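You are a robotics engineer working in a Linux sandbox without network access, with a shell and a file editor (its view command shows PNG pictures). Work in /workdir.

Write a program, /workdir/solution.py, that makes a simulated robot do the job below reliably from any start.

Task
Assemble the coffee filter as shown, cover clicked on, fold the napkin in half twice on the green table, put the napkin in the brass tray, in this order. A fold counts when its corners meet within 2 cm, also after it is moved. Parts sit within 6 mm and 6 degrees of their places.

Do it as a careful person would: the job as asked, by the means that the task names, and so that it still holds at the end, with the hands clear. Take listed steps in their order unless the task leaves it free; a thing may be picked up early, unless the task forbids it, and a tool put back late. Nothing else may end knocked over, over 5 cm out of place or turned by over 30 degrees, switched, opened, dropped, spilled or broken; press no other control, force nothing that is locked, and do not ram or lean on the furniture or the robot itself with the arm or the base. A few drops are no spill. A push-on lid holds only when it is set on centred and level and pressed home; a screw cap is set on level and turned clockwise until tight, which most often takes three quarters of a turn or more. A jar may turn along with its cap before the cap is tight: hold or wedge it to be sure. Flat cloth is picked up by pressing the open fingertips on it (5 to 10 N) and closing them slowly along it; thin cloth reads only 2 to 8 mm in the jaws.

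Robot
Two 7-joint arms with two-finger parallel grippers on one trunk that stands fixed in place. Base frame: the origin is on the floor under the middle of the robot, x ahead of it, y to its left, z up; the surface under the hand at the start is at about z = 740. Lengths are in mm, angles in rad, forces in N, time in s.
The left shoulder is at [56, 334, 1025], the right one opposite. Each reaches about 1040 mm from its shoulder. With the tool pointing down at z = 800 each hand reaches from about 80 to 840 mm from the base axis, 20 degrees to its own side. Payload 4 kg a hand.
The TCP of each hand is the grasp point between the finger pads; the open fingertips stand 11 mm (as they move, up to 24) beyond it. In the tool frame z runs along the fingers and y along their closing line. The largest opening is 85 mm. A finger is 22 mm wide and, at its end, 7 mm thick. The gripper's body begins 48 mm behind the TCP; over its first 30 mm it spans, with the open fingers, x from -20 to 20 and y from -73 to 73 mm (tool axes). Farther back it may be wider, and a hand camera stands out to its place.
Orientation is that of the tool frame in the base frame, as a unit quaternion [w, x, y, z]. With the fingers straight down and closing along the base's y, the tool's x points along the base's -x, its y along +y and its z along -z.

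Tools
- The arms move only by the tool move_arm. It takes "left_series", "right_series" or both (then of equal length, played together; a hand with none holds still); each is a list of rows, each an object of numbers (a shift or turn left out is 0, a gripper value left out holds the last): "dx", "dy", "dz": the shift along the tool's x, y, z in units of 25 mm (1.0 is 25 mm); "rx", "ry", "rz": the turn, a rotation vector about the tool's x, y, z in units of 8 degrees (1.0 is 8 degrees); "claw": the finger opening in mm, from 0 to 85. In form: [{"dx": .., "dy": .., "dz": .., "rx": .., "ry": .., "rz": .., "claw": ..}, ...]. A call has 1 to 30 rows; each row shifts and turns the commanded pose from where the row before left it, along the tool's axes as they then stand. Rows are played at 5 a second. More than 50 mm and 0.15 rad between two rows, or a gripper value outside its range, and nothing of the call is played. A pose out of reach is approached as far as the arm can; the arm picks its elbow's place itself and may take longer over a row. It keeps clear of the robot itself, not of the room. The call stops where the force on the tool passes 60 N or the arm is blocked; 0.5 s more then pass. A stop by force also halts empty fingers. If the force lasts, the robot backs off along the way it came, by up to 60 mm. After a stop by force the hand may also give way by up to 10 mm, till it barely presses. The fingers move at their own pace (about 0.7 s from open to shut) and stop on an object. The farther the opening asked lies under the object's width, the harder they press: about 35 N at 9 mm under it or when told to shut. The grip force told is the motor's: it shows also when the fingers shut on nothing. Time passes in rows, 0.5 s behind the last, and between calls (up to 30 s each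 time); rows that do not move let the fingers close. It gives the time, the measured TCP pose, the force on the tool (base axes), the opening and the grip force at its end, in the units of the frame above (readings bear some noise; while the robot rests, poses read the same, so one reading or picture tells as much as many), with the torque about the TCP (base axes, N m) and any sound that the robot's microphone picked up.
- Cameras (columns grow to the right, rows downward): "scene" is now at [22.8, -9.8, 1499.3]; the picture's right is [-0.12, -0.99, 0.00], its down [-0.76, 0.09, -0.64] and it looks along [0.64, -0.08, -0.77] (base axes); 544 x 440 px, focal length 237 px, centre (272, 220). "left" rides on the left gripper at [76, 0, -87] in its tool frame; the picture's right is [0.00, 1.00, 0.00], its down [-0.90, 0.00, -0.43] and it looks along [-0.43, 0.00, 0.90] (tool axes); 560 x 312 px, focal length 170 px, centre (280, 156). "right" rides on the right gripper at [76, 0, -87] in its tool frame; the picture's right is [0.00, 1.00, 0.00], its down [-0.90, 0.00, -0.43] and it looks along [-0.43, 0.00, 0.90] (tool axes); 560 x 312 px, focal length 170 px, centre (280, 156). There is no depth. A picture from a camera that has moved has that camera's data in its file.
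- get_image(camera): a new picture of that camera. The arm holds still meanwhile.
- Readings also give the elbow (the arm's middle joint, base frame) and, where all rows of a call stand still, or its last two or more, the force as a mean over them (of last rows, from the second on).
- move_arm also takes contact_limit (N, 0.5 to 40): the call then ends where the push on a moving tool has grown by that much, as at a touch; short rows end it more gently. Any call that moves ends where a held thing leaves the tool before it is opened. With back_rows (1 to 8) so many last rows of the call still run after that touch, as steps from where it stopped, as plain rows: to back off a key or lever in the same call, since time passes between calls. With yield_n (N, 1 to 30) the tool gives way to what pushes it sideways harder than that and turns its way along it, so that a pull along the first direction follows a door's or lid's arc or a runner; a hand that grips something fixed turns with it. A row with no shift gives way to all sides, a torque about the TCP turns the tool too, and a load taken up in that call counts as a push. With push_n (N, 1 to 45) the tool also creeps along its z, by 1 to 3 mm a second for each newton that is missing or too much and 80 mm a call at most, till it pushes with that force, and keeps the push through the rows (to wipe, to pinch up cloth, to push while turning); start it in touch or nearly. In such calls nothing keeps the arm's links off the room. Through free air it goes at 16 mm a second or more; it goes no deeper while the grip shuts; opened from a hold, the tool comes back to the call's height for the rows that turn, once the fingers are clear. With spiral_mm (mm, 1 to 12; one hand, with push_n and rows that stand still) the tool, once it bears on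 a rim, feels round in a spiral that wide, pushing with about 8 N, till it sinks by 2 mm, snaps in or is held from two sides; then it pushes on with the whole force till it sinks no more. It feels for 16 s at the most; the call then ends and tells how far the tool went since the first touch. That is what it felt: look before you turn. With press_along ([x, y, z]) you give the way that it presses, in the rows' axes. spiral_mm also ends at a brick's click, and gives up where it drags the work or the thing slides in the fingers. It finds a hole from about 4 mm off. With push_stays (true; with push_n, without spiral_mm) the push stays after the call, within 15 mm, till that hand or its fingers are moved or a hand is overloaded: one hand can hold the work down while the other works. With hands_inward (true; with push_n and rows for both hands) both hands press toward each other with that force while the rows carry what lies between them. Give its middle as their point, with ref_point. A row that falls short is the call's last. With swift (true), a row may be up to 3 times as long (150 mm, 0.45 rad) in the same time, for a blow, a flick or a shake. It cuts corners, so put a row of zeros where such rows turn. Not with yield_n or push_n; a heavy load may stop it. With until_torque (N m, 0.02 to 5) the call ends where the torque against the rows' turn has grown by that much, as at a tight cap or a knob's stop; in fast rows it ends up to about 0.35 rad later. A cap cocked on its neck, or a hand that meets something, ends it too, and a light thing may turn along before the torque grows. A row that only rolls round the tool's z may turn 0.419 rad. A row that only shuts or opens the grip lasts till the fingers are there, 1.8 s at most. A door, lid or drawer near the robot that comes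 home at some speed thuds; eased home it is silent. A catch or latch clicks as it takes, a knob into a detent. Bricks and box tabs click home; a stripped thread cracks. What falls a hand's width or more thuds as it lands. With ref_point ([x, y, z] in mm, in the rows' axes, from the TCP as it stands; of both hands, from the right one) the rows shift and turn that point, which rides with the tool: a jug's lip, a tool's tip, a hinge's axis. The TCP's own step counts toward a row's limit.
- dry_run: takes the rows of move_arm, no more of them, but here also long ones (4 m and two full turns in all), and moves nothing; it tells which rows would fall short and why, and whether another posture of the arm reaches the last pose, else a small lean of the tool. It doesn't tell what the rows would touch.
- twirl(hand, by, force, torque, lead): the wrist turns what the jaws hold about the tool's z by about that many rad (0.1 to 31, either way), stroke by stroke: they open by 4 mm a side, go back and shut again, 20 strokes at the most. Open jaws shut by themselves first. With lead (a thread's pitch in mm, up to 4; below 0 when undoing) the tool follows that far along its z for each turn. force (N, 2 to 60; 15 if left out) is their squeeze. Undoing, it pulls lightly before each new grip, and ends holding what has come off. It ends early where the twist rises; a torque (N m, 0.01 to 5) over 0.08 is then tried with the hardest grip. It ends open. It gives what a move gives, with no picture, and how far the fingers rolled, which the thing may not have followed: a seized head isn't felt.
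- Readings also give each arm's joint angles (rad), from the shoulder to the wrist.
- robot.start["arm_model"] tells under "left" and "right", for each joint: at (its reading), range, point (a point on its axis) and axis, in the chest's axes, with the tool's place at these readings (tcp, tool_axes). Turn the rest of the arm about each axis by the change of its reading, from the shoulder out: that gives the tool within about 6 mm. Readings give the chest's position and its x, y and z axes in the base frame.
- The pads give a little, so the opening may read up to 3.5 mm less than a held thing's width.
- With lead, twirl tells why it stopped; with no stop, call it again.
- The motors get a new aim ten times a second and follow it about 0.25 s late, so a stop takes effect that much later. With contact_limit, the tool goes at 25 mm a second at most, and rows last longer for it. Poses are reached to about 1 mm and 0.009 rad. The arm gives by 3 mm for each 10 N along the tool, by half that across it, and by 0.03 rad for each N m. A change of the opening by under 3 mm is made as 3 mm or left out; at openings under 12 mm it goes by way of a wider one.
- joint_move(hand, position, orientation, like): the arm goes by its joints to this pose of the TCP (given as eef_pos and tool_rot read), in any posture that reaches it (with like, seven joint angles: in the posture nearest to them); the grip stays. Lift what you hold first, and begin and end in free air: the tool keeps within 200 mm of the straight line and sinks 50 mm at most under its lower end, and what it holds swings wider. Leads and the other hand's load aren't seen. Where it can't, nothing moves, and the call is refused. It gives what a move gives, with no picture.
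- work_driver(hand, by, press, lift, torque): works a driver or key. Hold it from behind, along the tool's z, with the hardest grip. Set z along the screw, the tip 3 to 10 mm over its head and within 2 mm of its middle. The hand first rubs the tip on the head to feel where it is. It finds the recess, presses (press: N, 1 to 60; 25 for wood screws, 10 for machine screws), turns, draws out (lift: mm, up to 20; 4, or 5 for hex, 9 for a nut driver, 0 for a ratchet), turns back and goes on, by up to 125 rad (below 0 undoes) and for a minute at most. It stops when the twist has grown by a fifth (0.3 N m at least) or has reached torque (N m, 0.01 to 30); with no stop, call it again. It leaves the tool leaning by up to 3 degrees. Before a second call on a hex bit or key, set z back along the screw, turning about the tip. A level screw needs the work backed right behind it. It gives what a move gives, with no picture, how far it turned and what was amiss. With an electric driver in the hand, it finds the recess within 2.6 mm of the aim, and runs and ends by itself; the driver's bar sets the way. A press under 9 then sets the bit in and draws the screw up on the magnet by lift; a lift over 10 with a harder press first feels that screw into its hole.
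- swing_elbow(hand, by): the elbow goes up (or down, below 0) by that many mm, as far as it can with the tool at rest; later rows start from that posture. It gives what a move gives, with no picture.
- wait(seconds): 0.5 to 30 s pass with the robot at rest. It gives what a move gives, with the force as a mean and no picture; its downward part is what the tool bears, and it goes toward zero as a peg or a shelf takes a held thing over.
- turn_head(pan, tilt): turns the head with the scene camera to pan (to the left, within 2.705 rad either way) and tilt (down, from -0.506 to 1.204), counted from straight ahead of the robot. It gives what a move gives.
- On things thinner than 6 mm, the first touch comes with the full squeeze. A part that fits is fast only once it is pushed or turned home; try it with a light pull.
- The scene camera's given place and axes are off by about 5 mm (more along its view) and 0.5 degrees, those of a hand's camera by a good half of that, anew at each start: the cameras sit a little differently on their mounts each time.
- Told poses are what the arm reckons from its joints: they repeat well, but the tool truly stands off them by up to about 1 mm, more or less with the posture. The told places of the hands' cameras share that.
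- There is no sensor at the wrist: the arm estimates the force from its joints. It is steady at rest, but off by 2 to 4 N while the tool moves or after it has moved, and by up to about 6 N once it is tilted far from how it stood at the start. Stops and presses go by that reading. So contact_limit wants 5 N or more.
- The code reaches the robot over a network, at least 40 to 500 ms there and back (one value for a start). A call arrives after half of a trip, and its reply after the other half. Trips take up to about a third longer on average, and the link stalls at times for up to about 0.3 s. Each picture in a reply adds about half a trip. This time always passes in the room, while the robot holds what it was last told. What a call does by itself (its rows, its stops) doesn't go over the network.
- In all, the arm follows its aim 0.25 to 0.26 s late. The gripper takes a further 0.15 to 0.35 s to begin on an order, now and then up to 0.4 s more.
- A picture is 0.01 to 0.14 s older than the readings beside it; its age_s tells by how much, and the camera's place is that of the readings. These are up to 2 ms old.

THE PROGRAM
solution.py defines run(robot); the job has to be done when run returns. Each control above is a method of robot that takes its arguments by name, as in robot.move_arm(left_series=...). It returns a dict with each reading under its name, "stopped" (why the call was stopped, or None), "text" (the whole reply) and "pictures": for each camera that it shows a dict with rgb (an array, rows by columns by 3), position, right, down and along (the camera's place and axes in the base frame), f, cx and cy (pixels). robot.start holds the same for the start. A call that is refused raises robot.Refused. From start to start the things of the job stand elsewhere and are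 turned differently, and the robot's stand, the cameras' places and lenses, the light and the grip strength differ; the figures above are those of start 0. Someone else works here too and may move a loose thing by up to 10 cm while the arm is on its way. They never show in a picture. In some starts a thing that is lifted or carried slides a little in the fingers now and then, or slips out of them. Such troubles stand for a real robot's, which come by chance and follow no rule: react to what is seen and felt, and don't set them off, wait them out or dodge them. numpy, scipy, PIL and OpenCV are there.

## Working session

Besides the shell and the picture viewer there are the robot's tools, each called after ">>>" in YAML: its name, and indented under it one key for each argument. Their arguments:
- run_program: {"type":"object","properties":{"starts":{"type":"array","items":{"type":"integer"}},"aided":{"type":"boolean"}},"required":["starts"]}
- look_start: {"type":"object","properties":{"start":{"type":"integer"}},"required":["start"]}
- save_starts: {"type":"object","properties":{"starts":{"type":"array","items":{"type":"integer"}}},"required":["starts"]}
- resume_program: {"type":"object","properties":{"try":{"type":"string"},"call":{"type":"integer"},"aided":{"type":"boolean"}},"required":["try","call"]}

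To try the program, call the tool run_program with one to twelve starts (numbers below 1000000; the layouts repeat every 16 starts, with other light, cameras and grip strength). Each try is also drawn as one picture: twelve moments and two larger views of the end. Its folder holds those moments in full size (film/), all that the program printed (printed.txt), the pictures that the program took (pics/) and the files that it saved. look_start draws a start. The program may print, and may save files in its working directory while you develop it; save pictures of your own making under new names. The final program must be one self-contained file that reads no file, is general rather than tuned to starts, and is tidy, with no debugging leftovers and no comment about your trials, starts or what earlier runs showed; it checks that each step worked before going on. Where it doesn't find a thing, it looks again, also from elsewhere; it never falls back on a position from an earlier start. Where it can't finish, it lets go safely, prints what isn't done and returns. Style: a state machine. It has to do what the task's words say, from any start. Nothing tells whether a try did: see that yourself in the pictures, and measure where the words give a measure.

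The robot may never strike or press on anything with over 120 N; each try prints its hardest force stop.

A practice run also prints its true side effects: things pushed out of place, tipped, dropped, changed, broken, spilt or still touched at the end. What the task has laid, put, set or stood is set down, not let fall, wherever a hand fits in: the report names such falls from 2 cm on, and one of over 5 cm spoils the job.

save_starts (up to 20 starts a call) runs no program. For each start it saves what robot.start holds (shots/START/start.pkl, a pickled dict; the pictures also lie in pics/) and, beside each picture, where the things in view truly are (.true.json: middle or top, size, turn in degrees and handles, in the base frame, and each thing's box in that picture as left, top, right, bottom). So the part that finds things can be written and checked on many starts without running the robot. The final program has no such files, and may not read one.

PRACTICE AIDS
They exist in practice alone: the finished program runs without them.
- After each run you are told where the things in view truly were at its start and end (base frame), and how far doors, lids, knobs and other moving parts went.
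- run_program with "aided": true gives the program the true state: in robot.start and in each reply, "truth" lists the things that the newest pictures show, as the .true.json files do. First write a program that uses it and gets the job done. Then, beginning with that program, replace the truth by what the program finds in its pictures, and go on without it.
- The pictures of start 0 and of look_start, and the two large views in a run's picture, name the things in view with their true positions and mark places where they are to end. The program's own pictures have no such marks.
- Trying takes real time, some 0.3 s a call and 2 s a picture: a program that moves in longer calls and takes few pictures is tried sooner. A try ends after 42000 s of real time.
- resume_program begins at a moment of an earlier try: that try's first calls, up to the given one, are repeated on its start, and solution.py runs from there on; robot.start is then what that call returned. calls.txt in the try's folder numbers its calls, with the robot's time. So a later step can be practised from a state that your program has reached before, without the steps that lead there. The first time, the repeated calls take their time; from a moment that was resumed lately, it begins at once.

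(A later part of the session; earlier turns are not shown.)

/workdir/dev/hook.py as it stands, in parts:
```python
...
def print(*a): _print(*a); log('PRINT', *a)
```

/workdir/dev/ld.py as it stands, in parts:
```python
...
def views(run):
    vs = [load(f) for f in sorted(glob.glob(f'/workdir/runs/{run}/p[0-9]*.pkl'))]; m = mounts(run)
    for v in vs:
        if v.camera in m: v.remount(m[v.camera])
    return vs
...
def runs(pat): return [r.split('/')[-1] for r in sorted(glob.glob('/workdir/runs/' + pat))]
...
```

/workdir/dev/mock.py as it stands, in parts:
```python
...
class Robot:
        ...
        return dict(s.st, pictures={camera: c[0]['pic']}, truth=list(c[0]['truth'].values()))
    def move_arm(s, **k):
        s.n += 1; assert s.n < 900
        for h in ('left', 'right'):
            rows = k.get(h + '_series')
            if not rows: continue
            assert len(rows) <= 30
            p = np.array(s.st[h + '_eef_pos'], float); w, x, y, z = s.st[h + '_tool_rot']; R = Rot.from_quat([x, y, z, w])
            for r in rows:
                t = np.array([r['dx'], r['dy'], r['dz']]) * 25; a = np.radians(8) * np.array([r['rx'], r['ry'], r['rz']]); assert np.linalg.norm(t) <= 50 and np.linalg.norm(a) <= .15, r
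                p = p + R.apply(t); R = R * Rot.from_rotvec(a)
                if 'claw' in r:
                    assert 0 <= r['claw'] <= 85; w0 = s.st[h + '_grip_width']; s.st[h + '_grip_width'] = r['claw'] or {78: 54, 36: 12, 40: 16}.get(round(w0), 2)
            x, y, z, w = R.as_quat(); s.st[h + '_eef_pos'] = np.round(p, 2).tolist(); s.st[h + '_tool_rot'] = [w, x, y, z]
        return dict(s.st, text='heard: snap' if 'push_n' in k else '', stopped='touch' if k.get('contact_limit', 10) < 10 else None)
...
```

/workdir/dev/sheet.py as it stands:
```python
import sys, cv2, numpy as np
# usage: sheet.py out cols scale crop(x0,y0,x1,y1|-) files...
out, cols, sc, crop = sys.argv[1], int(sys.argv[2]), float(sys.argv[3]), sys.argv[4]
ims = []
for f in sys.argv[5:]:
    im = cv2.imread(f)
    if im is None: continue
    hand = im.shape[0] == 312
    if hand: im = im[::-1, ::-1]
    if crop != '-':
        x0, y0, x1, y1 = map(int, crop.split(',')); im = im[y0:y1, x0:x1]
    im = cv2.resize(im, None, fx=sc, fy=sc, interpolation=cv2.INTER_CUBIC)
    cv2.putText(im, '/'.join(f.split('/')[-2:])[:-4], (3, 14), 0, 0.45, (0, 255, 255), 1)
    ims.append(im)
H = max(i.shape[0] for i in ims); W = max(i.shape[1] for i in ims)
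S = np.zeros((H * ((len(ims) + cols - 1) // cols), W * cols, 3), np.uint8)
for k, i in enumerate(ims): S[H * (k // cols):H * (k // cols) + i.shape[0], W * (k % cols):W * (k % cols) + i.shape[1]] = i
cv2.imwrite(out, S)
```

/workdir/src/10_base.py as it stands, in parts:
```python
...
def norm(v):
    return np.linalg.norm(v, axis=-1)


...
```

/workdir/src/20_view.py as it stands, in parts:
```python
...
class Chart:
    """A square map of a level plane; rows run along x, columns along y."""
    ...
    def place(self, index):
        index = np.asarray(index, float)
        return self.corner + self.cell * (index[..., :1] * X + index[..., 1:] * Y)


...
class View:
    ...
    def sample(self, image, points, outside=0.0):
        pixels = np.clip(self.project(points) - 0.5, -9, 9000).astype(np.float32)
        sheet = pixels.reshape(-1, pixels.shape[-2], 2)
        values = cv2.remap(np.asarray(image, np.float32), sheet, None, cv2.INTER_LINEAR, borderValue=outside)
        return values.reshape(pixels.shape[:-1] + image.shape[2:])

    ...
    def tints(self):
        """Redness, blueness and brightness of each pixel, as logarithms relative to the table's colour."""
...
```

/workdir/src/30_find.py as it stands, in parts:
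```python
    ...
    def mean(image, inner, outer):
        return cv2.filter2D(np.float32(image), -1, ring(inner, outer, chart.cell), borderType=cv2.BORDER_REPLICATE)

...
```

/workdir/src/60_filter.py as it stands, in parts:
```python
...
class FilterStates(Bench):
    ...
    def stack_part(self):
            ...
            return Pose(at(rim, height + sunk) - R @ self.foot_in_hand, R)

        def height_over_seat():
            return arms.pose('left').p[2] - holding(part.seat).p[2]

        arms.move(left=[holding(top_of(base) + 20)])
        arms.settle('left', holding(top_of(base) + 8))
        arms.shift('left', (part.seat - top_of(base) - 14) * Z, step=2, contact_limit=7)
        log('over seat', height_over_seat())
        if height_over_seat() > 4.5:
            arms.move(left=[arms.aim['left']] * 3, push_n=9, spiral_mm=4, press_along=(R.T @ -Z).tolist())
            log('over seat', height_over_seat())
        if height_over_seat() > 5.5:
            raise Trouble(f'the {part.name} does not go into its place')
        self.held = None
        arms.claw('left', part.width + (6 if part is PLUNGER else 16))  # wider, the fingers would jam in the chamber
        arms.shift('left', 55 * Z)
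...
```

>>> run_program:
  starts: [0,1,3,4,5,6,7]
  aided: true

```text
start 0: the program ran to its end; ended at 277 s after 177 calls; force stops 0; side effects: none; picture: runs/060_start0/film.png
truly, at the start (base frame, mm): drip saucer middle [560.0, 142.0, 746.0], turned -93.0 degrees; filter pot middle [783.0, 162.0, 770.0], turned 178.0 degrees; coffee chamber middle [506.0, 315.0, 773.0], turned 84.0 degrees; plunger middle [662.0, 160.0, 756.0], turned -167.0 degrees; filter cover middle [599.0, 378.0, 752.0], turned -34.0 degrees; napkin middle [642.0, -95.0, 740.0], its own corners [[468.0, 85.0, 741.0], [465.0, -259.0, 741.0], [807.0, -268.0, 741.0], [810.0, 75.0, 741.0]], 100% lying open; green table top [713.0, -100.0, 740.0], turned -90.0 degrees; tray top [635.0, -484.0, 744.0], turned -67.0 degrees; brass tray middle [635.0, -484.0, 751.0], turned -67.0 degrees
truly, at the end (base frame, mm): drip saucer middle [560.0, 142.0, 746.0], turned -93.0 degrees; filter pot middle [562.0, 143.0, 773.0], turned 179.0 degrees; coffee chamber middle [562.0, 143.0, 828.0], turned 85.0 degrees; plunger middle [562.0, 142.0, 843.0], turned -167.0 degrees; filter cover middle [636.0, 293.0, 752.0], turned -37.0 degrees; napkin middle [642.0, -95.0, 740.0], its own corners [[468.0, 85.0, 741.0], [465.0, -259.0, 741.0], [807.0, -268.0, 741.0], [810.0, 75.0, 741.0]], 100% lying open; green table top [713.0, -100.0, 740.0], turned -90.0 degrees; tray top [635.0, -484.0, 744.0], turned -67.0 degrees; brass tray middle [635.0, -484.0, 751.0], turned -67.0 degrees; leaflet middle [941.0, 151.0, 873.0], turned -88.0 degrees
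stack_part: the plunger is not seen in its place
take_stock: the plunger was not found
click_cover: the cover's knob was not felt
take_stock: the plunger was not found
click_cover: the cover's knob was not felt
take_stock: the plunger was not found
click_cover: the cover's knob was not felt
fetch_part: the cover is not in the fingers
click_cover: the cover's knob was not felt
not done

start 1: the program ran to its end; ended at 257 s after 161 calls; force stops 0; side effects: none; picture: runs/060_start1/film.png
truly, at the start (base frame, mm): drip saucer middle [499.0, 452.0, 746.0], turned -81.0 degrees; filter pot middle [516.0, 212.0, 770.0], turned 29.0 degrees; coffee chamber middle [422.0, 184.0, 773.0], turned 107.0 degrees; plunger middle [626.0, 241.0, 756.0], turned 11.0 degrees; filter cover middle [482.0, 338.0, 752.0], turned -74.0 degrees; napkin middle [467.0, -62.0, 740.0], its own corners [[297.0, 121.0, 741.0], [287.0, -222.0, 741.0], [628.0, -239.0, 741.0], [638.0, 104.0, 741.0]], 100% lying open; green table top [613.0, -50.0, 740.0], turned -90.0 degrees; tray top [539.0, -443.0, 744.0], turned -86.0 degrees; leaflet middle [793.0, 295.0, 873.0], turned -96.0 degrees
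truly, at the end (base frame, mm): drip saucer middle [499.0, 452.0, 746.0], turned -81.0 degrees; filter pot middle [501.0, 452.0, 773.0], turned 66.0 degrees; coffee chamber middle [500.0, 452.0, 828.0], turned 107.0 degrees; filter cover middle [500.0, 452.0, 865.0], turned -74.0 degrees; napkin middle [467.0, -62.0, 740.0], its own corners [[297.0, 121.0, 741.0], [287.0, -222.0, 741.0], [628.0, -239.0, 741.0], [638.0, 104.0, 741.0]], 100% lying open; green table top [613.0, -50.0, 740.0], turned -90.0 degrees; tray top [539.0, -443.0, 744.0], turned -86.0 degrees; brass tray middle [539.0, -443.0, 751.0], turned -86.0 degrees; leaflet middle [793.0, 295.0, 873.0], turned -96.0 degrees; cooling bowl middle [770.0, -420.0, 759.0], turned 90.0 degrees
stack_part: the pot has slid in the fingers
fetch_part: it slipped from the fingers
take_stock: it slipped from the fingers
stack_part: it slipped from the fingers
fetch_part: it slipped from the fingers
stack_part: the plunger is not seen in its place

start 3: the program ran to its end; ended at 123 s after 92 calls; force stops 0; side effects: none; picture: runs/060_start3/film.png
truly, at the start (base frame, mm): drip saucer middle [575.0, 332.0, 746.0], turned 73.0 degrees; filter pot middle [495.0, 528.0, 770.0], turned -80.0 degrees; coffee chamber middle [699.0, 471.0, 773.0], turned -148.0 degrees; plunger middle [458.0, 310.0, 756.0], turned 103.0 degrees; filter cover middle [742.0, 297.0, 752.0], turned -177.0 degrees; napkin middle [619.0, 38.0, 740.0], its own corners [[452.0, 224.0, 741.0], [437.0, -120.0, 741.0], [778.0, -141.0, 741.0], [793.0, 202.0, 741.0]], 100% lying open; green table top [762.0, 50.0, 740.0], turned -90.0 degrees; tray top [597.0, -323.0, 744.0], turned -61.0 degrees
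truly, at the end (base frame, mm): drip saucer middle [575.0, 332.0, 746.0], turned 73.0 degrees; filter pot middle [577.0, 333.0, 773.0], turned -80.0 degrees; coffee chamber middle [577.0, 333.0, 828.0], turned -148.0 degrees; filter cover middle [577.0, 333.0, 865.0], turned -177.0 degrees; napkin middle [619.0, 38.0, 740.0], its own corners [[452.0, 224.0, 741.0], [437.0, -120.0, 741.0], [778.0, -141.0, 741.0], [793.0, 202.0, 741.0]], 100% lying open; green table top [762.0, 50.0, 740.0], turned -90.0 degrees; tray top [597.0, -323.0, 744.0], turned -61.0 degrees; brass tray middle [597.0, -323.0, 751.0], turned -61.0 degrees; leaflet middle [922.0, 270.0, 873.0], turned -90.0 degrees

start 4: the program ran to its end; ended at 294 s after 172 calls; force stops 0; side effects: none; picture: runs/060_start4/film.png
truly, at the start (base frame, mm): drip saucer middle [728.0, 240.0, 746.0], turned 15.0 degrees; filter pot middle [697.0, 350.0, 770.0], turned 158.0 degrees; coffee chamber middle [605.0, 407.0, 773.0], turned -55.0 degrees; plunger middle [426.0, 239.0, 756.0], turned 177.0 degrees; filter cover middle [528.0, 292.0, 752.0], turned -119.0 degrees; napkin middle [609.0, -9.0, 740.0], its own corners [[456.0, 189.0, 741.0], [415.0, -152.0, 741.0], [754.0, -199.0, 741.0], [794.0, 141.0, 741.0]], 100% lying open; green table top [712.0, 0.0, 740.0], turned -90.0 degrees; tray top [607.0, -335.0, 744.0], turned -88.0 degrees; brass tray middle [607.0, -335.0, 751.0], turned -88.0 degrees; leaflet middle [914.0, 213.0, 873.0], turned -94.0 degrees; coffee beaker middle [880.0, -250.0, 775.0], turned 90.0 degrees
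truly, at the end (base frame, mm): drip saucer middle [728.0, 240.0, 746.0], turned 15.0 degrees; filter pot middle [728.0, 240.0, 773.0], turned 133.0 degrees; coffee chamber middle [700.0, 377.0, 773.0], turned -57.0 degrees; plunger middle [426.0, 239.0, 756.0], turned 177.0 degrees; filter cover middle [729.0, 240.0, 807.0], turned -116.0 degrees; napkin middle [609.0, -9.0, 740.0], its own corners [[456.0, 189.0, 741.0], [415.0, -152.0, 741.0], [754.0, -199.0, 741.0], [794.0, 141.0, 741.0]], 100% lying open; green table top [712.0, 0.0, 740.0], turned -90.0 degrees; tray top [607.0, -335.0, 744.0], turned -88.0 degrees; leaflet middle [914.0, 213.0, 873.0], turned -94.0 degrees; brass tray middle [607.0, -335.0, 751.0], turned -88.0 degrees
fetch_part: the chamber is not in the fingers
stack_part: the cover has slid in the fingers
stack_part: it slipped from the fingers
click_cover: the cover's knob was not felt
take_stock: the cover was not found
take_stock: the cover was not found
take_stock: the cover was not found
take_stock: the cover was not found
take_stock: the cover was not found
not done

start 5: the program ran to its end; ended at 176 s after 127 calls; force stops 0; side effects: none; picture: runs/060_start5/film.png
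truly, at the start (base frame, mm): drip saucer middle [714.0, 286.0, 746.0], turned -125.0 degrees; filter pot middle [552.0, 267.0, 770.0], turned -129.0 degrees; coffee chamber middle [763.0, 389.0, 773.0], turned 90.0 degrees; plunger middle [546.0, 520.0, 756.0], turned 163.0 degrees; filter cover middle [564.0, 377.0, 752.0], turned -5.0 degrees; napkin middle [679.0, -12.0, 740.0], its own corners [[493.0, 155.0, 741.0], [515.0, -188.0, 741.0], [856.0, -172.0, 741.0], [834.0, 170.0, 744.0]], 100% lying open; green table top [763.0, 0.0, 740.0], turned -90.0 degrees; tray top [686.0, -401.0, 744.0], turned -76.0 degrees
truly, at the end (base frame, mm): drip saucer middle [715.0, 286.0, 746.0], turned -125.0 degrees; filter pot middle [716.0, 286.0, 773.0], turned -124.0 degrees; coffee chamber middle [716.0, 287.0, 828.0], turned 90.0 degrees; filter cover middle [716.0, 287.0, 865.0], turned -5.0 degrees; napkin middle [679.0, -12.0, 740.0], its own corners [[493.0, 155.0, 741.0], [515.0, -188.0, 741.0], [856.0, -172.0, 741.0], [834.0, 170.0, 744.0]], 100% lying open; green table top [763.0, 0.0, 740.0], turned -90.0 degrees; tray top [686.0, -401.0, 744.0], turned -76.0 degrees; leaflet middle [932.0, 352.0, 873.0], turned -92.0 degrees; brass tray middle [686.0, -401.0, 751.0], turned -76.0 degrees
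fetch_part: the pot is not in the fingers
stack_part: the pot has slid in the fingers

start 6: the program ran to its end; ended at 130 s after 92 calls; force stops 0; side effects: none; picture: runs/060_start6/film.png
truly, at the start (base frame, mm): drip saucer middle [481.0, 364.0, 746.0], turned -122.0 degrees; filter pot middle [501.0, 481.0, 770.0], turned -120.0 degrees; coffee chamber middle [355.0, 574.0, 773.0], turned -152.0 degrees; plunger middle [338.0, 322.0, 756.0], turned 61.0 degrees; filter cover middle [356.0, 462.0, 752.0], turned 78.0 degrees; napkin middle [458.0, 67.0, 740.0], its own corners [[314.0, 271.0, 741.0], [258.0, -68.0, 741.0], [594.0, -130.0, 741.0], [650.0, 209.0, 741.0]], 100% lying open; green table top [562.0, 50.0, 740.0], turned -90.0 degrees; tray top [428.0, -334.0, 744.0], turned -98.0 degrees
truly, at the end (base frame, mm): drip saucer middle [481.0, 364.0, 746.0], turned -122.0 degrees; filter pot middle [483.0, 365.0, 773.0], turned -120.0 degrees; coffee chamber middle [482.0, 364.0, 828.0], turned -153.0 degrees; filter cover middle [482.0, 364.0, 865.0], turned 79.0 degrees; napkin middle [458.0, 67.0, 740.0], its own corners [[314.0, 271.0, 741.0], [258.0, -68.0, 741.0], [594.0, -130.0, 741.0], [650.0, 209.0, 741.0]], 100% lying open; green table top [562.0, 50.0, 740.0], turned -90.0 degrees; tray top [428.0, -334.0, 744.0], turned -98.0 degrees; brass tray middle [428.0, -334.0, 751.0], turned -98.0 degrees; leaflet middle [756.0, 290.0, 873.0], turned -93.0 degrees; cooling bowl middle [720.0, -320.0, 759.0], turned 90.0 degrees

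start 7: the program ran to its end; ended at 144 s after 92 calls; force stops 0; side effects: none; picture: runs/060_start7/film.png
truly, at the start (base frame, mm): drip saucer middle [467.0, 344.0, 746.0], turned -108.0 degrees; filter pot middle [318.0, 387.0, 770.0], turned 122.0 degrees; coffee chamber middle [621.0, 333.0, 773.0], turned -146.0 degrees; plunger middle [429.0, 522.0, 756.0], turned 36.0 degrees; filter cover middle [625.0, 448.0, 752.0], turned 146.0 degrees; napkin middle [457.0, 80.0, 740.0], its own corners [[304.0, 277.0, 741.0], [264.0, -64.0, 741.0], [602.0, -110.0, 741.0], [642.0, 231.0, 741.0]], 100% lying open; green table top [612.0, 100.0, 740.0], turned -90.0 degrees; tray top [561.0, -249.0, 744.0], turned -92.0 degrees; brass tray middle [561.0, -249.0, 751.0], turned -92.0 degrees
truly, at the end (base frame, mm): drip saucer middle [467.0, 344.0, 746.0], turned -108.0 degrees; filter pot middle [469.0, 344.0, 773.0], turned 122.0 degrees; coffee chamber middle [470.0, 344.0, 828.0], turned -146.0 degrees; filter cover middle [470.0, 344.0, 865.0], turned 146.0 degrees; napkin middle [457.0, 80.0, 740.0], its own corners [[304.0, 277.0, 741.0], [264.0, -64.0, 741.0], [602.0, -110.0, 741.0], [642.0, 231.0, 741.0]], 100% lying open; green table top [612.0, 100.0, 740.0], turned -90.0 degrees; tray top [561.0, -249.0, 744.0], turned -92.0 degrees; leaflet middle [812.0, 268.0, 873.0], turned -92.0 degrees; brass tray middle [561.0, -249.0, 751.0], turned -92.0 degrees
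```

```bash
cd /workdir
cd runs; for s in 1 4; do echo "== $s"; grep -E "CMP (seated|base)|HELD|in hand|over seat|PRINT|left the tool" -B0 060_start$s/log.txt | cut -c1-80 | tr '\n' ';' | sed 's/;PRINT/\nPRINT/g; s/CMP //g; s/  */ /g' | cut -c1-900; echo; done; for s in 0 3 5 6 7; do echo "== $s"; grep -E "CMP (seated)" 060_start$s/log.txt | awk '{printf "%s %s; ", $4, $3}'; grep -E "over seat|^knob" 060_start$s/log.txt | cut -c1-15 | tr '\n' ';' | sed 's/over seat//g'; echo; done
```

```text
== 1
in hand [ 0.4 -1.5 1.2 0.85];HELD pot [-0. 0.2 18.4] 0;--;in hand [ 0. -7.9 0. 0.85];HELD pot [-0. 0.3 23.9] 0
PRINT stack_part: the pot has slid in the fingers;--; | stopped in row 3 (left hand): the held thing left the tool; the commanded 
PRINT fetch_part: it slipped from the fingers;--; | stopped in row 1 (left hand): the held thing left the tool; the commanded 
PRINT take_stock: it slipped from the fingers;--;in hand [ 0.4 -1.5 0. 0.86];HELD pot [ 0.3 0.3 17.8] 0;--; | stopped in row 4 (left hand): the held thing left the tool; the commanded 
PRINT stack_part: it slipped from the fingers;--; | stopped in row 3 (left hand): the held thing left the tool; the commanded 
PRINT fetch_part: it slipped from the fingers;--;in hand [ 0.4 -2.2 0. 0.84];HELD pot [-0.9 -0.2 18.7] 0;--;in hand [ 0.4 -1.5 0. 0.86];HELD pot [-0. -0.3 18.1] 0;base 0.99 saucer [1.7 1. ] [740.0, 752.0] 0;--;over seat -1.8003163744808717;--;seated 0.89 pot [-0.7 -0.6] [743.0, 803.0] 0;--;in hand [ 0.4 -1.1 0. 0.83];HELD chamber [-0.5 -0.1 17.7] 0;--;in hand [-0.4 -1.5 0. 0.91];HELD chamber [-0.2 0.2 17.7] 0;base 0.96 pot [-0.6 -0.2] [743.0, 803.0] 0;--;over seat -1.6096907563320428;--;seated 1.00 chamber [-0.2 0. ] [795.0, 861.0] 0;--;in hand [0. 0. 0. 0.76];HELD plunger [-0.9 -0.6 28.8] 0;--;in hand [ 0.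 -0.3 0. 0.86];HELD plunger [-0.1 -0.1 28.2] 0;base 1.00 chamber [-0.3 -0.1] [795.0, 861.0] 0;--;over seat -0.5030212077298302;--;seated 0.77 plunger [0.3 3.1] [827.0, 859.0] 0
PRINT stack_part: the plunger is not seen in its place;--;seated 0.80 pot [ 0.1 -2.4] [743.0, 803.0] 0;seated 0.95 chamber [-0.2 0.2] [795.0, 861.0] 0;seated 0.80 plunger [-0.3 3.1] [827.0, 859.0] 0;seated 0.73 cover [ 18.4 118.8] [740.0, 765.0] 0;--;in hand [-0.7 -0.7 0. 0.8];HELD cover [-0.9 -0.4 24.5] 0;--;in hand [-1.1 -1.1 0. 0.75];HELD cover [-0.7 0.3 24.1] 0;base 0.96 chamber [-0.8 0.2] [795.0, 861.0] 0;--;over seat -0.2989210110300746;--;seated 0.90 cover [-0.1 0.2] [854.0, 879.0] 0;--;seated 0.92 cover [0.7 0.2] [853.0, 878.0] 0;

== 4
in hand [ 0. -1.1 0. 0.89];HELD pot [-1. -0. 19.4] 0;--;in hand [ 0. -0.4 0. 0.94];HELD pot [-1.6 -0.1 19.6] 0;base 1.00 saucer [0.5 0.5] [740.0, 752.0] 0;--;over seat 2.206303713592206e-05;--;seated 0.92 pot [-0.1 0.9] [743.0, 803.0] 0;--
PRINT fetch_part: the chamber is not in the fingers;--;seated 0.97 pot [0.2 0.9] [743.0, 803.0] 0;seated 0.73 chamber [ 33.3 -129.5] [740.0, 806.0] 0;seated 0.97 plunger [303.4 4.3] [740.0, 772.0] 0;seated 0.58 cover [203.7 -45.2] [740.0, 765.0] 0;--;in hand [-1.1 -2.2 0. 0.92];HELD cover [-0.8 -0.1 26.5] 0;--;in hand [ 0.4 -10.8 0. 0.95];HELD cover [-1. 0.3 25.7] 0
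PRINT stack_part: the cover has slid in the fingers;--;seated 0.97 pot [-0.5 1.2] [743.0, 803.0] 0;seated 0.53 chamber [ 31.7 -135.2] [740.0, 806.0] 0;seated 0.97 plunger [303.1 4.6] [740.0, 772.0] 0;seated 0.57 cover [203.2 -43.6] [740.0, 765.0] 0;--;in hand [-1.1 -2.2 0. 0.93];HELD cover [-0.8 0.8 25.2] 0;--; | stopped in row 5 (left hand): the held thing left the tool; the commanded 
PRINT stack_part: it slipped from the fingers;--;seated 0.97 pot [-0.2 1.3] [743.0, 803.0] 0;seated 0.57 chamber [ 21.8 -130.8] [740.0, 806.0] 0;seated 0.97 plunger [302.1 4.8] [740.0, 772.0] 0;seated 0.59 cover [100.7 20.7] [740.0, 765.0] 0;--;in hand [-0.8 -2.7 0. 0.97];HELD cover [-1.5 0.7 27. ] 0;--;in hand [1.5 2.2 0. 0.88];HELD cover [-2.8 0.3 32.8] 0;base 0.99 chamber [ 28.1 -135.3] [740.0, 806.0] 0;--;over seat -6.90215350156609;--;seated 0.85 cover [0.9 6.5] [795.0, 820.0] 0;--
PRINT click_cover: the cover's knob was not felt;--;seated 0.85 pot [0.7 0.6] [743.0, 803.0] 0;seated 0.57 chamber [ 29. -134.] [740.0, 806.0] 0;seated 0.81 plunger [303. 5.4] [740.0, 772.0] 0;seated 0.48 cover [-0.2 -0.3] [795.0, 820.0] 0
PRINT take_stock: the cover was not found;--;seated 0.90 pot [ 0.8 -0.3] [743.0, 803.0] 0;seated 0.57 chamber [ 31.7 -135.5] [740.0, 806.0] 0;seated 0.83 plunger [306.7 1.3] [740.0, 772.0] 0;seated 0.55 cover [6. 2.7] [795.0, 820.0] 0
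PRINT take_stock: the cover was not found;--;seated 0.90 pot [1. 0.3] [743.0, 803.0] 0;seated 0.58 chamber [ 31.2 -136.5] [740.0, 806.0] 0;seated 0.84 plunger [306.7 1.6] [740.0, 772.0] 0;seated 0.56 cover [ 5.8 -0.4] [795.0, 820.0] 0
PRINT take_stock: the cover was not found;--;seated 0.90 pot [ 0.8 -0.3] [743.0, 803.0] 0;seated 0.57 chamber [ 32. -134.9] [740.0, 806.0] 0;seated 0.83 plunger [306.9 1.3] [740.0, 772.0] 0;seated 0.55 cover [6. 0.2] [795.0, 820.0] 0
PRINT take_stock: the cover was not found;--;seated 0.90 pot [0.8 0. ] [743.0, 803.0] 0;seated 0.58 chamber [ 32.4 -138.2] [740.0, 806.0] 0;seated 0.83 plunger [306.6 1.5] [740.0, 772.0] 0;seated 0.56 cover [5.7 0.5] [795.0, 820.0] 0
PRINT take_stock: the cover was not found;--
PRINT not done;

== 0
pot 0.86; chamber 0.99; plunger 0.77; pot 0.72; chamber 0.91; plunger 0.72; cover 0.79; pot 0.88; chamber 0.96; plunger 0.87; cover 0.87; pot 0.77; chamber 0.92; plunger 0.72; cover 0.78; pot 0.89; chamber 0.96; plunger 0.88; cover 0.85; pot 0.78; chamber 0.92; plunger 0.73; cover 0.79; pot 0.89; chamber 0.96; plunger 0.89; cover 0.87; pot 0.87; chamber 0.94; plunger 0.85; cover 0.79; pot 0.80; chamber 0.93; plunger 0.75; cover 0.85;  -3.11; -0.79; -0.00;
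== 3
pot 0.92; chamber 1.00; plunger 0.90; cover 0.95; cover 0.96;  0.0; 0.101; -0.40; 1.299;knob [ 0.568318;knob [ 2.045890;
== 5
pot 0.86; chamber 0.99; plunger 0.84; cover 0.90; cover 0.91;  -0.40; -1.19; -0.29; 1.101;knob [0.4358979;knob [ 1.653033;
== 6
pot 0.90; chamber 1.00; plunger 0.89; cover 0.92; cover 0.93;  -1.49; -1.19; -0.59; 1.698;knob [-0.120666;knob [ 1.218120;
== 7
pot 0.90; chamber 1.00; plunger 0.97; cover 0.94; cover 0.95;  -0.09; -0.00; -2.59; 1.100;knob [ 0.191274;knob [ 0.727926;
```

```bash
cd /workdir/runs; sed -n '/CMP fit/,$p' 060_start1/log.txt | grep -vE "PIC|CMP survey|^plan|CMP near|take_stock:[0-9]* run" | head -52 | cut -c1-130 | sed 's/move_arm //; s/ run:[0-9]*//'; f=$(grep -B1 "in hand \[1.5 2.2" 060_start4/log.txt | grep -o "^#[0-9]*" | tr -d '#'); g=$(grep -B1 -- "-10.8" 060_start4/log.txt | grep PIC | grep -o "^#[0-9]*" | tr -d '#'); python ../dev/sheet.py /tmp/s.png 6 2 225,90,335,260 060_start4/p$(printf %03d $f).png 060_start4/p$(printf %03d $g).png $(for s in 0 1 5 6; do n=$(grep -B1 "CMP seated .* plunger" 060_start$s/log.txt | grep PIC | head -1| grep -o "^#[0-9]*" | tr -d '#'); echo 060_start$s/p$(printf %03d $n).png; done)
```

```text
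CMP fit 0.90 pot [0.2 0.7] [740.0, 800.0] 0
#18 35.0 fetch_part:816  l [516.4, 211.9, 833.9] F[-0.9, 0.4, -1.3] w78.5 g0.0
#19 37.5 fetch_part:817 {'contact_limit': 10} l [517.1, 211.9, 788.4] F[-0.6, 0.4, 0.4] w78.5 g0.0
#20 39.5 fetch_part:819  l [517.0, 211.9, 788.7] F[-0.2, 0.7, 0.4] w53.2 g31.7
#21 40.9 fetch_part:825  l [516.8, 212.1, 836.4] F[-0.5, 1.8, -0.8] w53.2 g31.4
in hand [ 0.4  -1.5   1.2   0.85]
HELD pot [-0.   0.2 18.4] 0
#23 43.2 go:624 stack_part:836  l [466.7, 398.2, 836.9] F[0.1, 1.6, -2.4] w52.8 g30.8
in hand [ 0.   -7.9   0.    0.85]
HELD pot [-0.   0.3 23.9] 0
PRINT stack_part: the pot has slid in the fingers
#25 44.9 go:623 set_down:767  l [467.8, 397.5, 864.7] F[-0.5, 1.5, -2.1] w52.8 g31.2
#26 47.3 go:624 set_down:767  l [516.4, 212.8, 864.0] F[-2.0, 0.8, -0.3] w52.8 g31.3
#27 49.0 go:626 set_down:767  l [517.1, 212.1, 837.3] F[-0.3, 1.5, -0.8] w52.8 g31.9
#28 52.4 set_down:768 take_stock:775 {'contact_limit': 6} l [517.1, 211.9, 794.5] F[-1.2, -1.0, 0.1] w52.8 g31.8
    | stopped in row 13 (left hand): the force on the tool changed by as much as was asked; the commanded pose now lies on the row
#29 54.3 set_down:770 take_stock:775  l [517.1, 211.9, 794.5] F[-1.2, -1.1, 0.0] w67.2 g0.0
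#30 56.4 rise:632 set_down:771  l [516.0, 212.4, 888.7] F[1.0, 0.9, -2.1] w67.2 g0.0
#31 57.6 rise:632 take_stock:776  l [516.7, 211.6, 953.9] F[-0.6, 0.4, -1.5] w67.2 g0.1
#36 66.2 go:624 fetch_part:806  l [491.8, 176.6, 876.9] F[0.8, 1.4, -0.4] w78.5 g0.1
CMP fit 0.88 pot [-0.4 -0. ] [740.0, 800.0] 0
#38 68.6 fetch_part:816  l [516.2, 212.0, 832.5] F[-1.1, -0.1, -1.5] w78.5 g0.1
#39 71.1 fetch_part:817 {'contact_limit': 10} l [516.3, 212.0, 787.2] F[0.1, -0.2, 0.1] w78.5 g0.1
#40 73.1 fetch_part:819  l [516.4, 211.8, 787.6] F[-0.1, -0.2, -0.2] w52.8 g31.2
#41 75.0 fetch_part:825  l [515.7, 212.3, 835.5] F[-0.5, 1.4, -1.8] w37.2 g1.6
    | stopped in row 3 (left hand): the held thing left the tool; the commanded pose is now the measured one
PRINT fetch_part: it slipped from the fingers
#42 75.6 set_down:768 take_stock:775 {'contact_limit': 6} l [515.7, 212.4, 834.7] F[-1.0, 1.5, -1.5] w0.0 g25.4
    | stopped in row 1 (left hand): the held thing left the tool; the commanded pose is now the measured one
PRINT take_stock: it slipped from the fingers
#43 77.6 set_down:770 take_stock:775  l [515.7, 212.4, 834.6] F[-0.9, 1.5, -1.3] w14.0 g0.0
#44 79.5 rise:632 set_down:771  l [515.9, 212.6, 889.0] F[0.5, -0.8, -2.4] w14.0 g0.2
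#45 80.6 rise:632 take_stock:776  l [515.5, 212.3, 954.4] F[-0.4, 0.7, -1.2] w14.0 g0.1
#50 89.5 go:624 fetch_part:806  l [507.2, 182.5, 878.0] F[-0.2, 1.1, -0.4] w78.5 g0.0
CMP fit 0.86 pot [-0.3  0.6] [740.0, 800.0] 0
#52 91.9 fetch_part:816  l [514.9, 225.0, 833.0] F[-1.6, 2.0, -2.8] w78.5 g0.0
#53 94.4 fetch_part:817 {'contact_limit': 10} l [514.9, 225.5, 787.2] F[-1.5, 0.5, -2.0] w78.5 g0.0
#54 96.5 fetch_part:819  l [515.2, 225.2, 787.7] F[-1.2, 0.3, -1.6] w54.0 g31.5
#55 97.8 fetch_part:825  l [514.7, 225.7, 835.8] F[0.5, 0.8, -2.0] w54.0 g31.7
in hand [ 0.4  -1.5   0.    0.86]
HELD pot [ 0.3  0.3 17.8] 0
#57 100.1 go:624 stack_part:836  l [487.6, 388.8, 835.7] F[0.4, 0.7, -1.1] w0.0 g6.6
    | stopped in row 4 (left hand): the held thing left the tool; the commanded pose is now the measured one
PRINT stack_part: it slipped from the fingers
#58 101.9 set_down:770 take_stock:775  l [487.8, 388.7, 836.0] F[0.9, 0.2, -0.6] w14.0 g0.1
#59 103.0 rise:632 set_down:771  l [487.0, 389.2, 890.2] F[0.2, 1.0, -0.9] w14.0 g0.1
#60 104.3 rise:632 take_stock:776  l [487.6, 389.4, 955.3] F[-0.6, 1.1, 0.2] w14.0 g0.0
#65 112.2 go:624 fetch_part:806  l [481.8, 239.3, 878.4] F[-0.4, 0.2, -2.1] w78.5 g0.2
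CMP fit 0.85 pot [0.7 0.4] [740.0, 800.0] 0
#67 114.7 fetch_part:816  l [483.2, 281.7, 832.5] F[-1.1, -0.5, -0.9] w78.5 g0.0
#68 117.3 fetch_part:817 {'contact_limit': 10} l [482.4, 281.5, 786.8] F[-1.5, -0.1, -0.3] w78.5 g0.1
#69 119.4 fetch_part:819  l [482.4, 281.3, 787.2] F[-1.8, 0.1, -0.3] w53.5 g31.3[ WARN:0@0.031] global loadsave.cpp:275 findDecoder imread_('060_start4/p000.png'): can't open/read file: check file path/integrity
```

View /tmp/s.png

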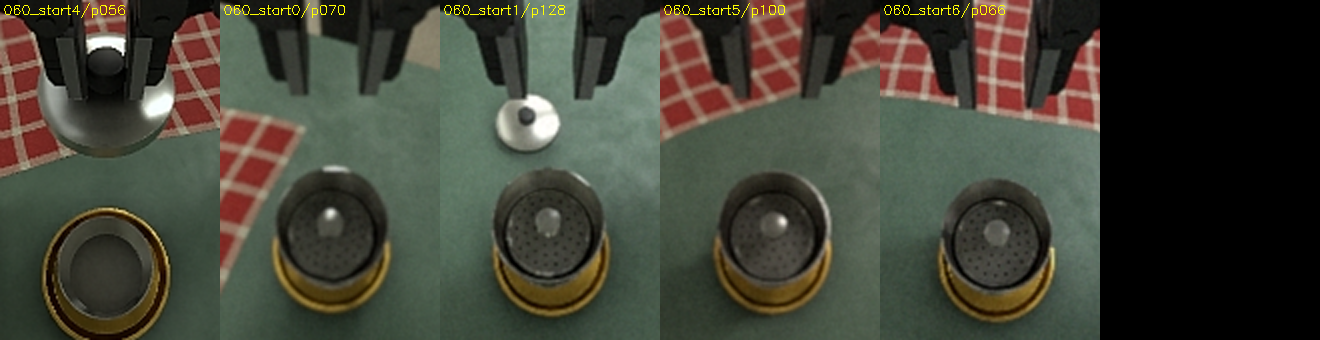

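```bash
cd /workdir; cat > /tmp/a.py <<'E'
exec(open('/workdir/dev/ld.py').read())
for run in runs('060*') + ['058_start2']:
    out = {}
    for v in views(run):
        T = v.truth
        if v.camera != 'left' or 'coffee chamber' not in T or T['coffee chamber']['foot_top_z'][0] < 790: continue
        c = np.array(T['coffee chamber']['centre'], float)
        if norm((c - v.place)[:2]) > 50 or v.place[2] > 1100 or v.last['left_grip_force'] > 10 and v.hand.claw > 50: continue
        k = 'cover' if T['filter cover']['foot_top_z'][0] > 840 and norm((T['filter cover']['centre'] - c)[:2]) < 9 else 'pl' if T['plunger']['foot_top_z'][0] > 800 and norm((T['plunger']['centre'] - c)[:2]) < 9 else 'empty'
        ch = Chart(c, 12, 2, 89.5); out.setdefault(k, []).append(round(float(v.sample(v.tints[..., 2], ch.points).mean()), 1))
    print(run, out)
E
python /tmp/a.py
```

```text
060_start0 {'empty': [-1.8, -2.5], 'pl': [-0.4, -0.0, 0.0, -0.0, 0.0, 0.0, 0.0, -0.1, 0.0]}
060_start1 {'empty': [-2.2, -2.4], 'pl': [-0.4, -0.4, -0.4], 'cover': [-0.3, -0.3]}
060_start3 {'empty': [-2.0, -1.9], 'pl': [-0.2, -0.1], 'cover': [-0.1, -0.1]}
060_start4 {}
060_start5 {'empty': [-1.9, -1.8], 'pl': [-0.2, -0.1], 'cover': [-0.2, -0.1]}
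060_start6 {'empty': [-1.9, -1.9], 'pl': [-0.2, -0.1], 'cover': [-0.1, -0.1]}
060_start7 {'empty': [-2.1, -2.1], 'pl': [-0.4, -0.2], 'cover': [-0.3, -0.3]}
058_start2 {'empty': [-1.7, -1.7], 'pl': [-0.1, -0.2], 'cover': [-0.3]}
```

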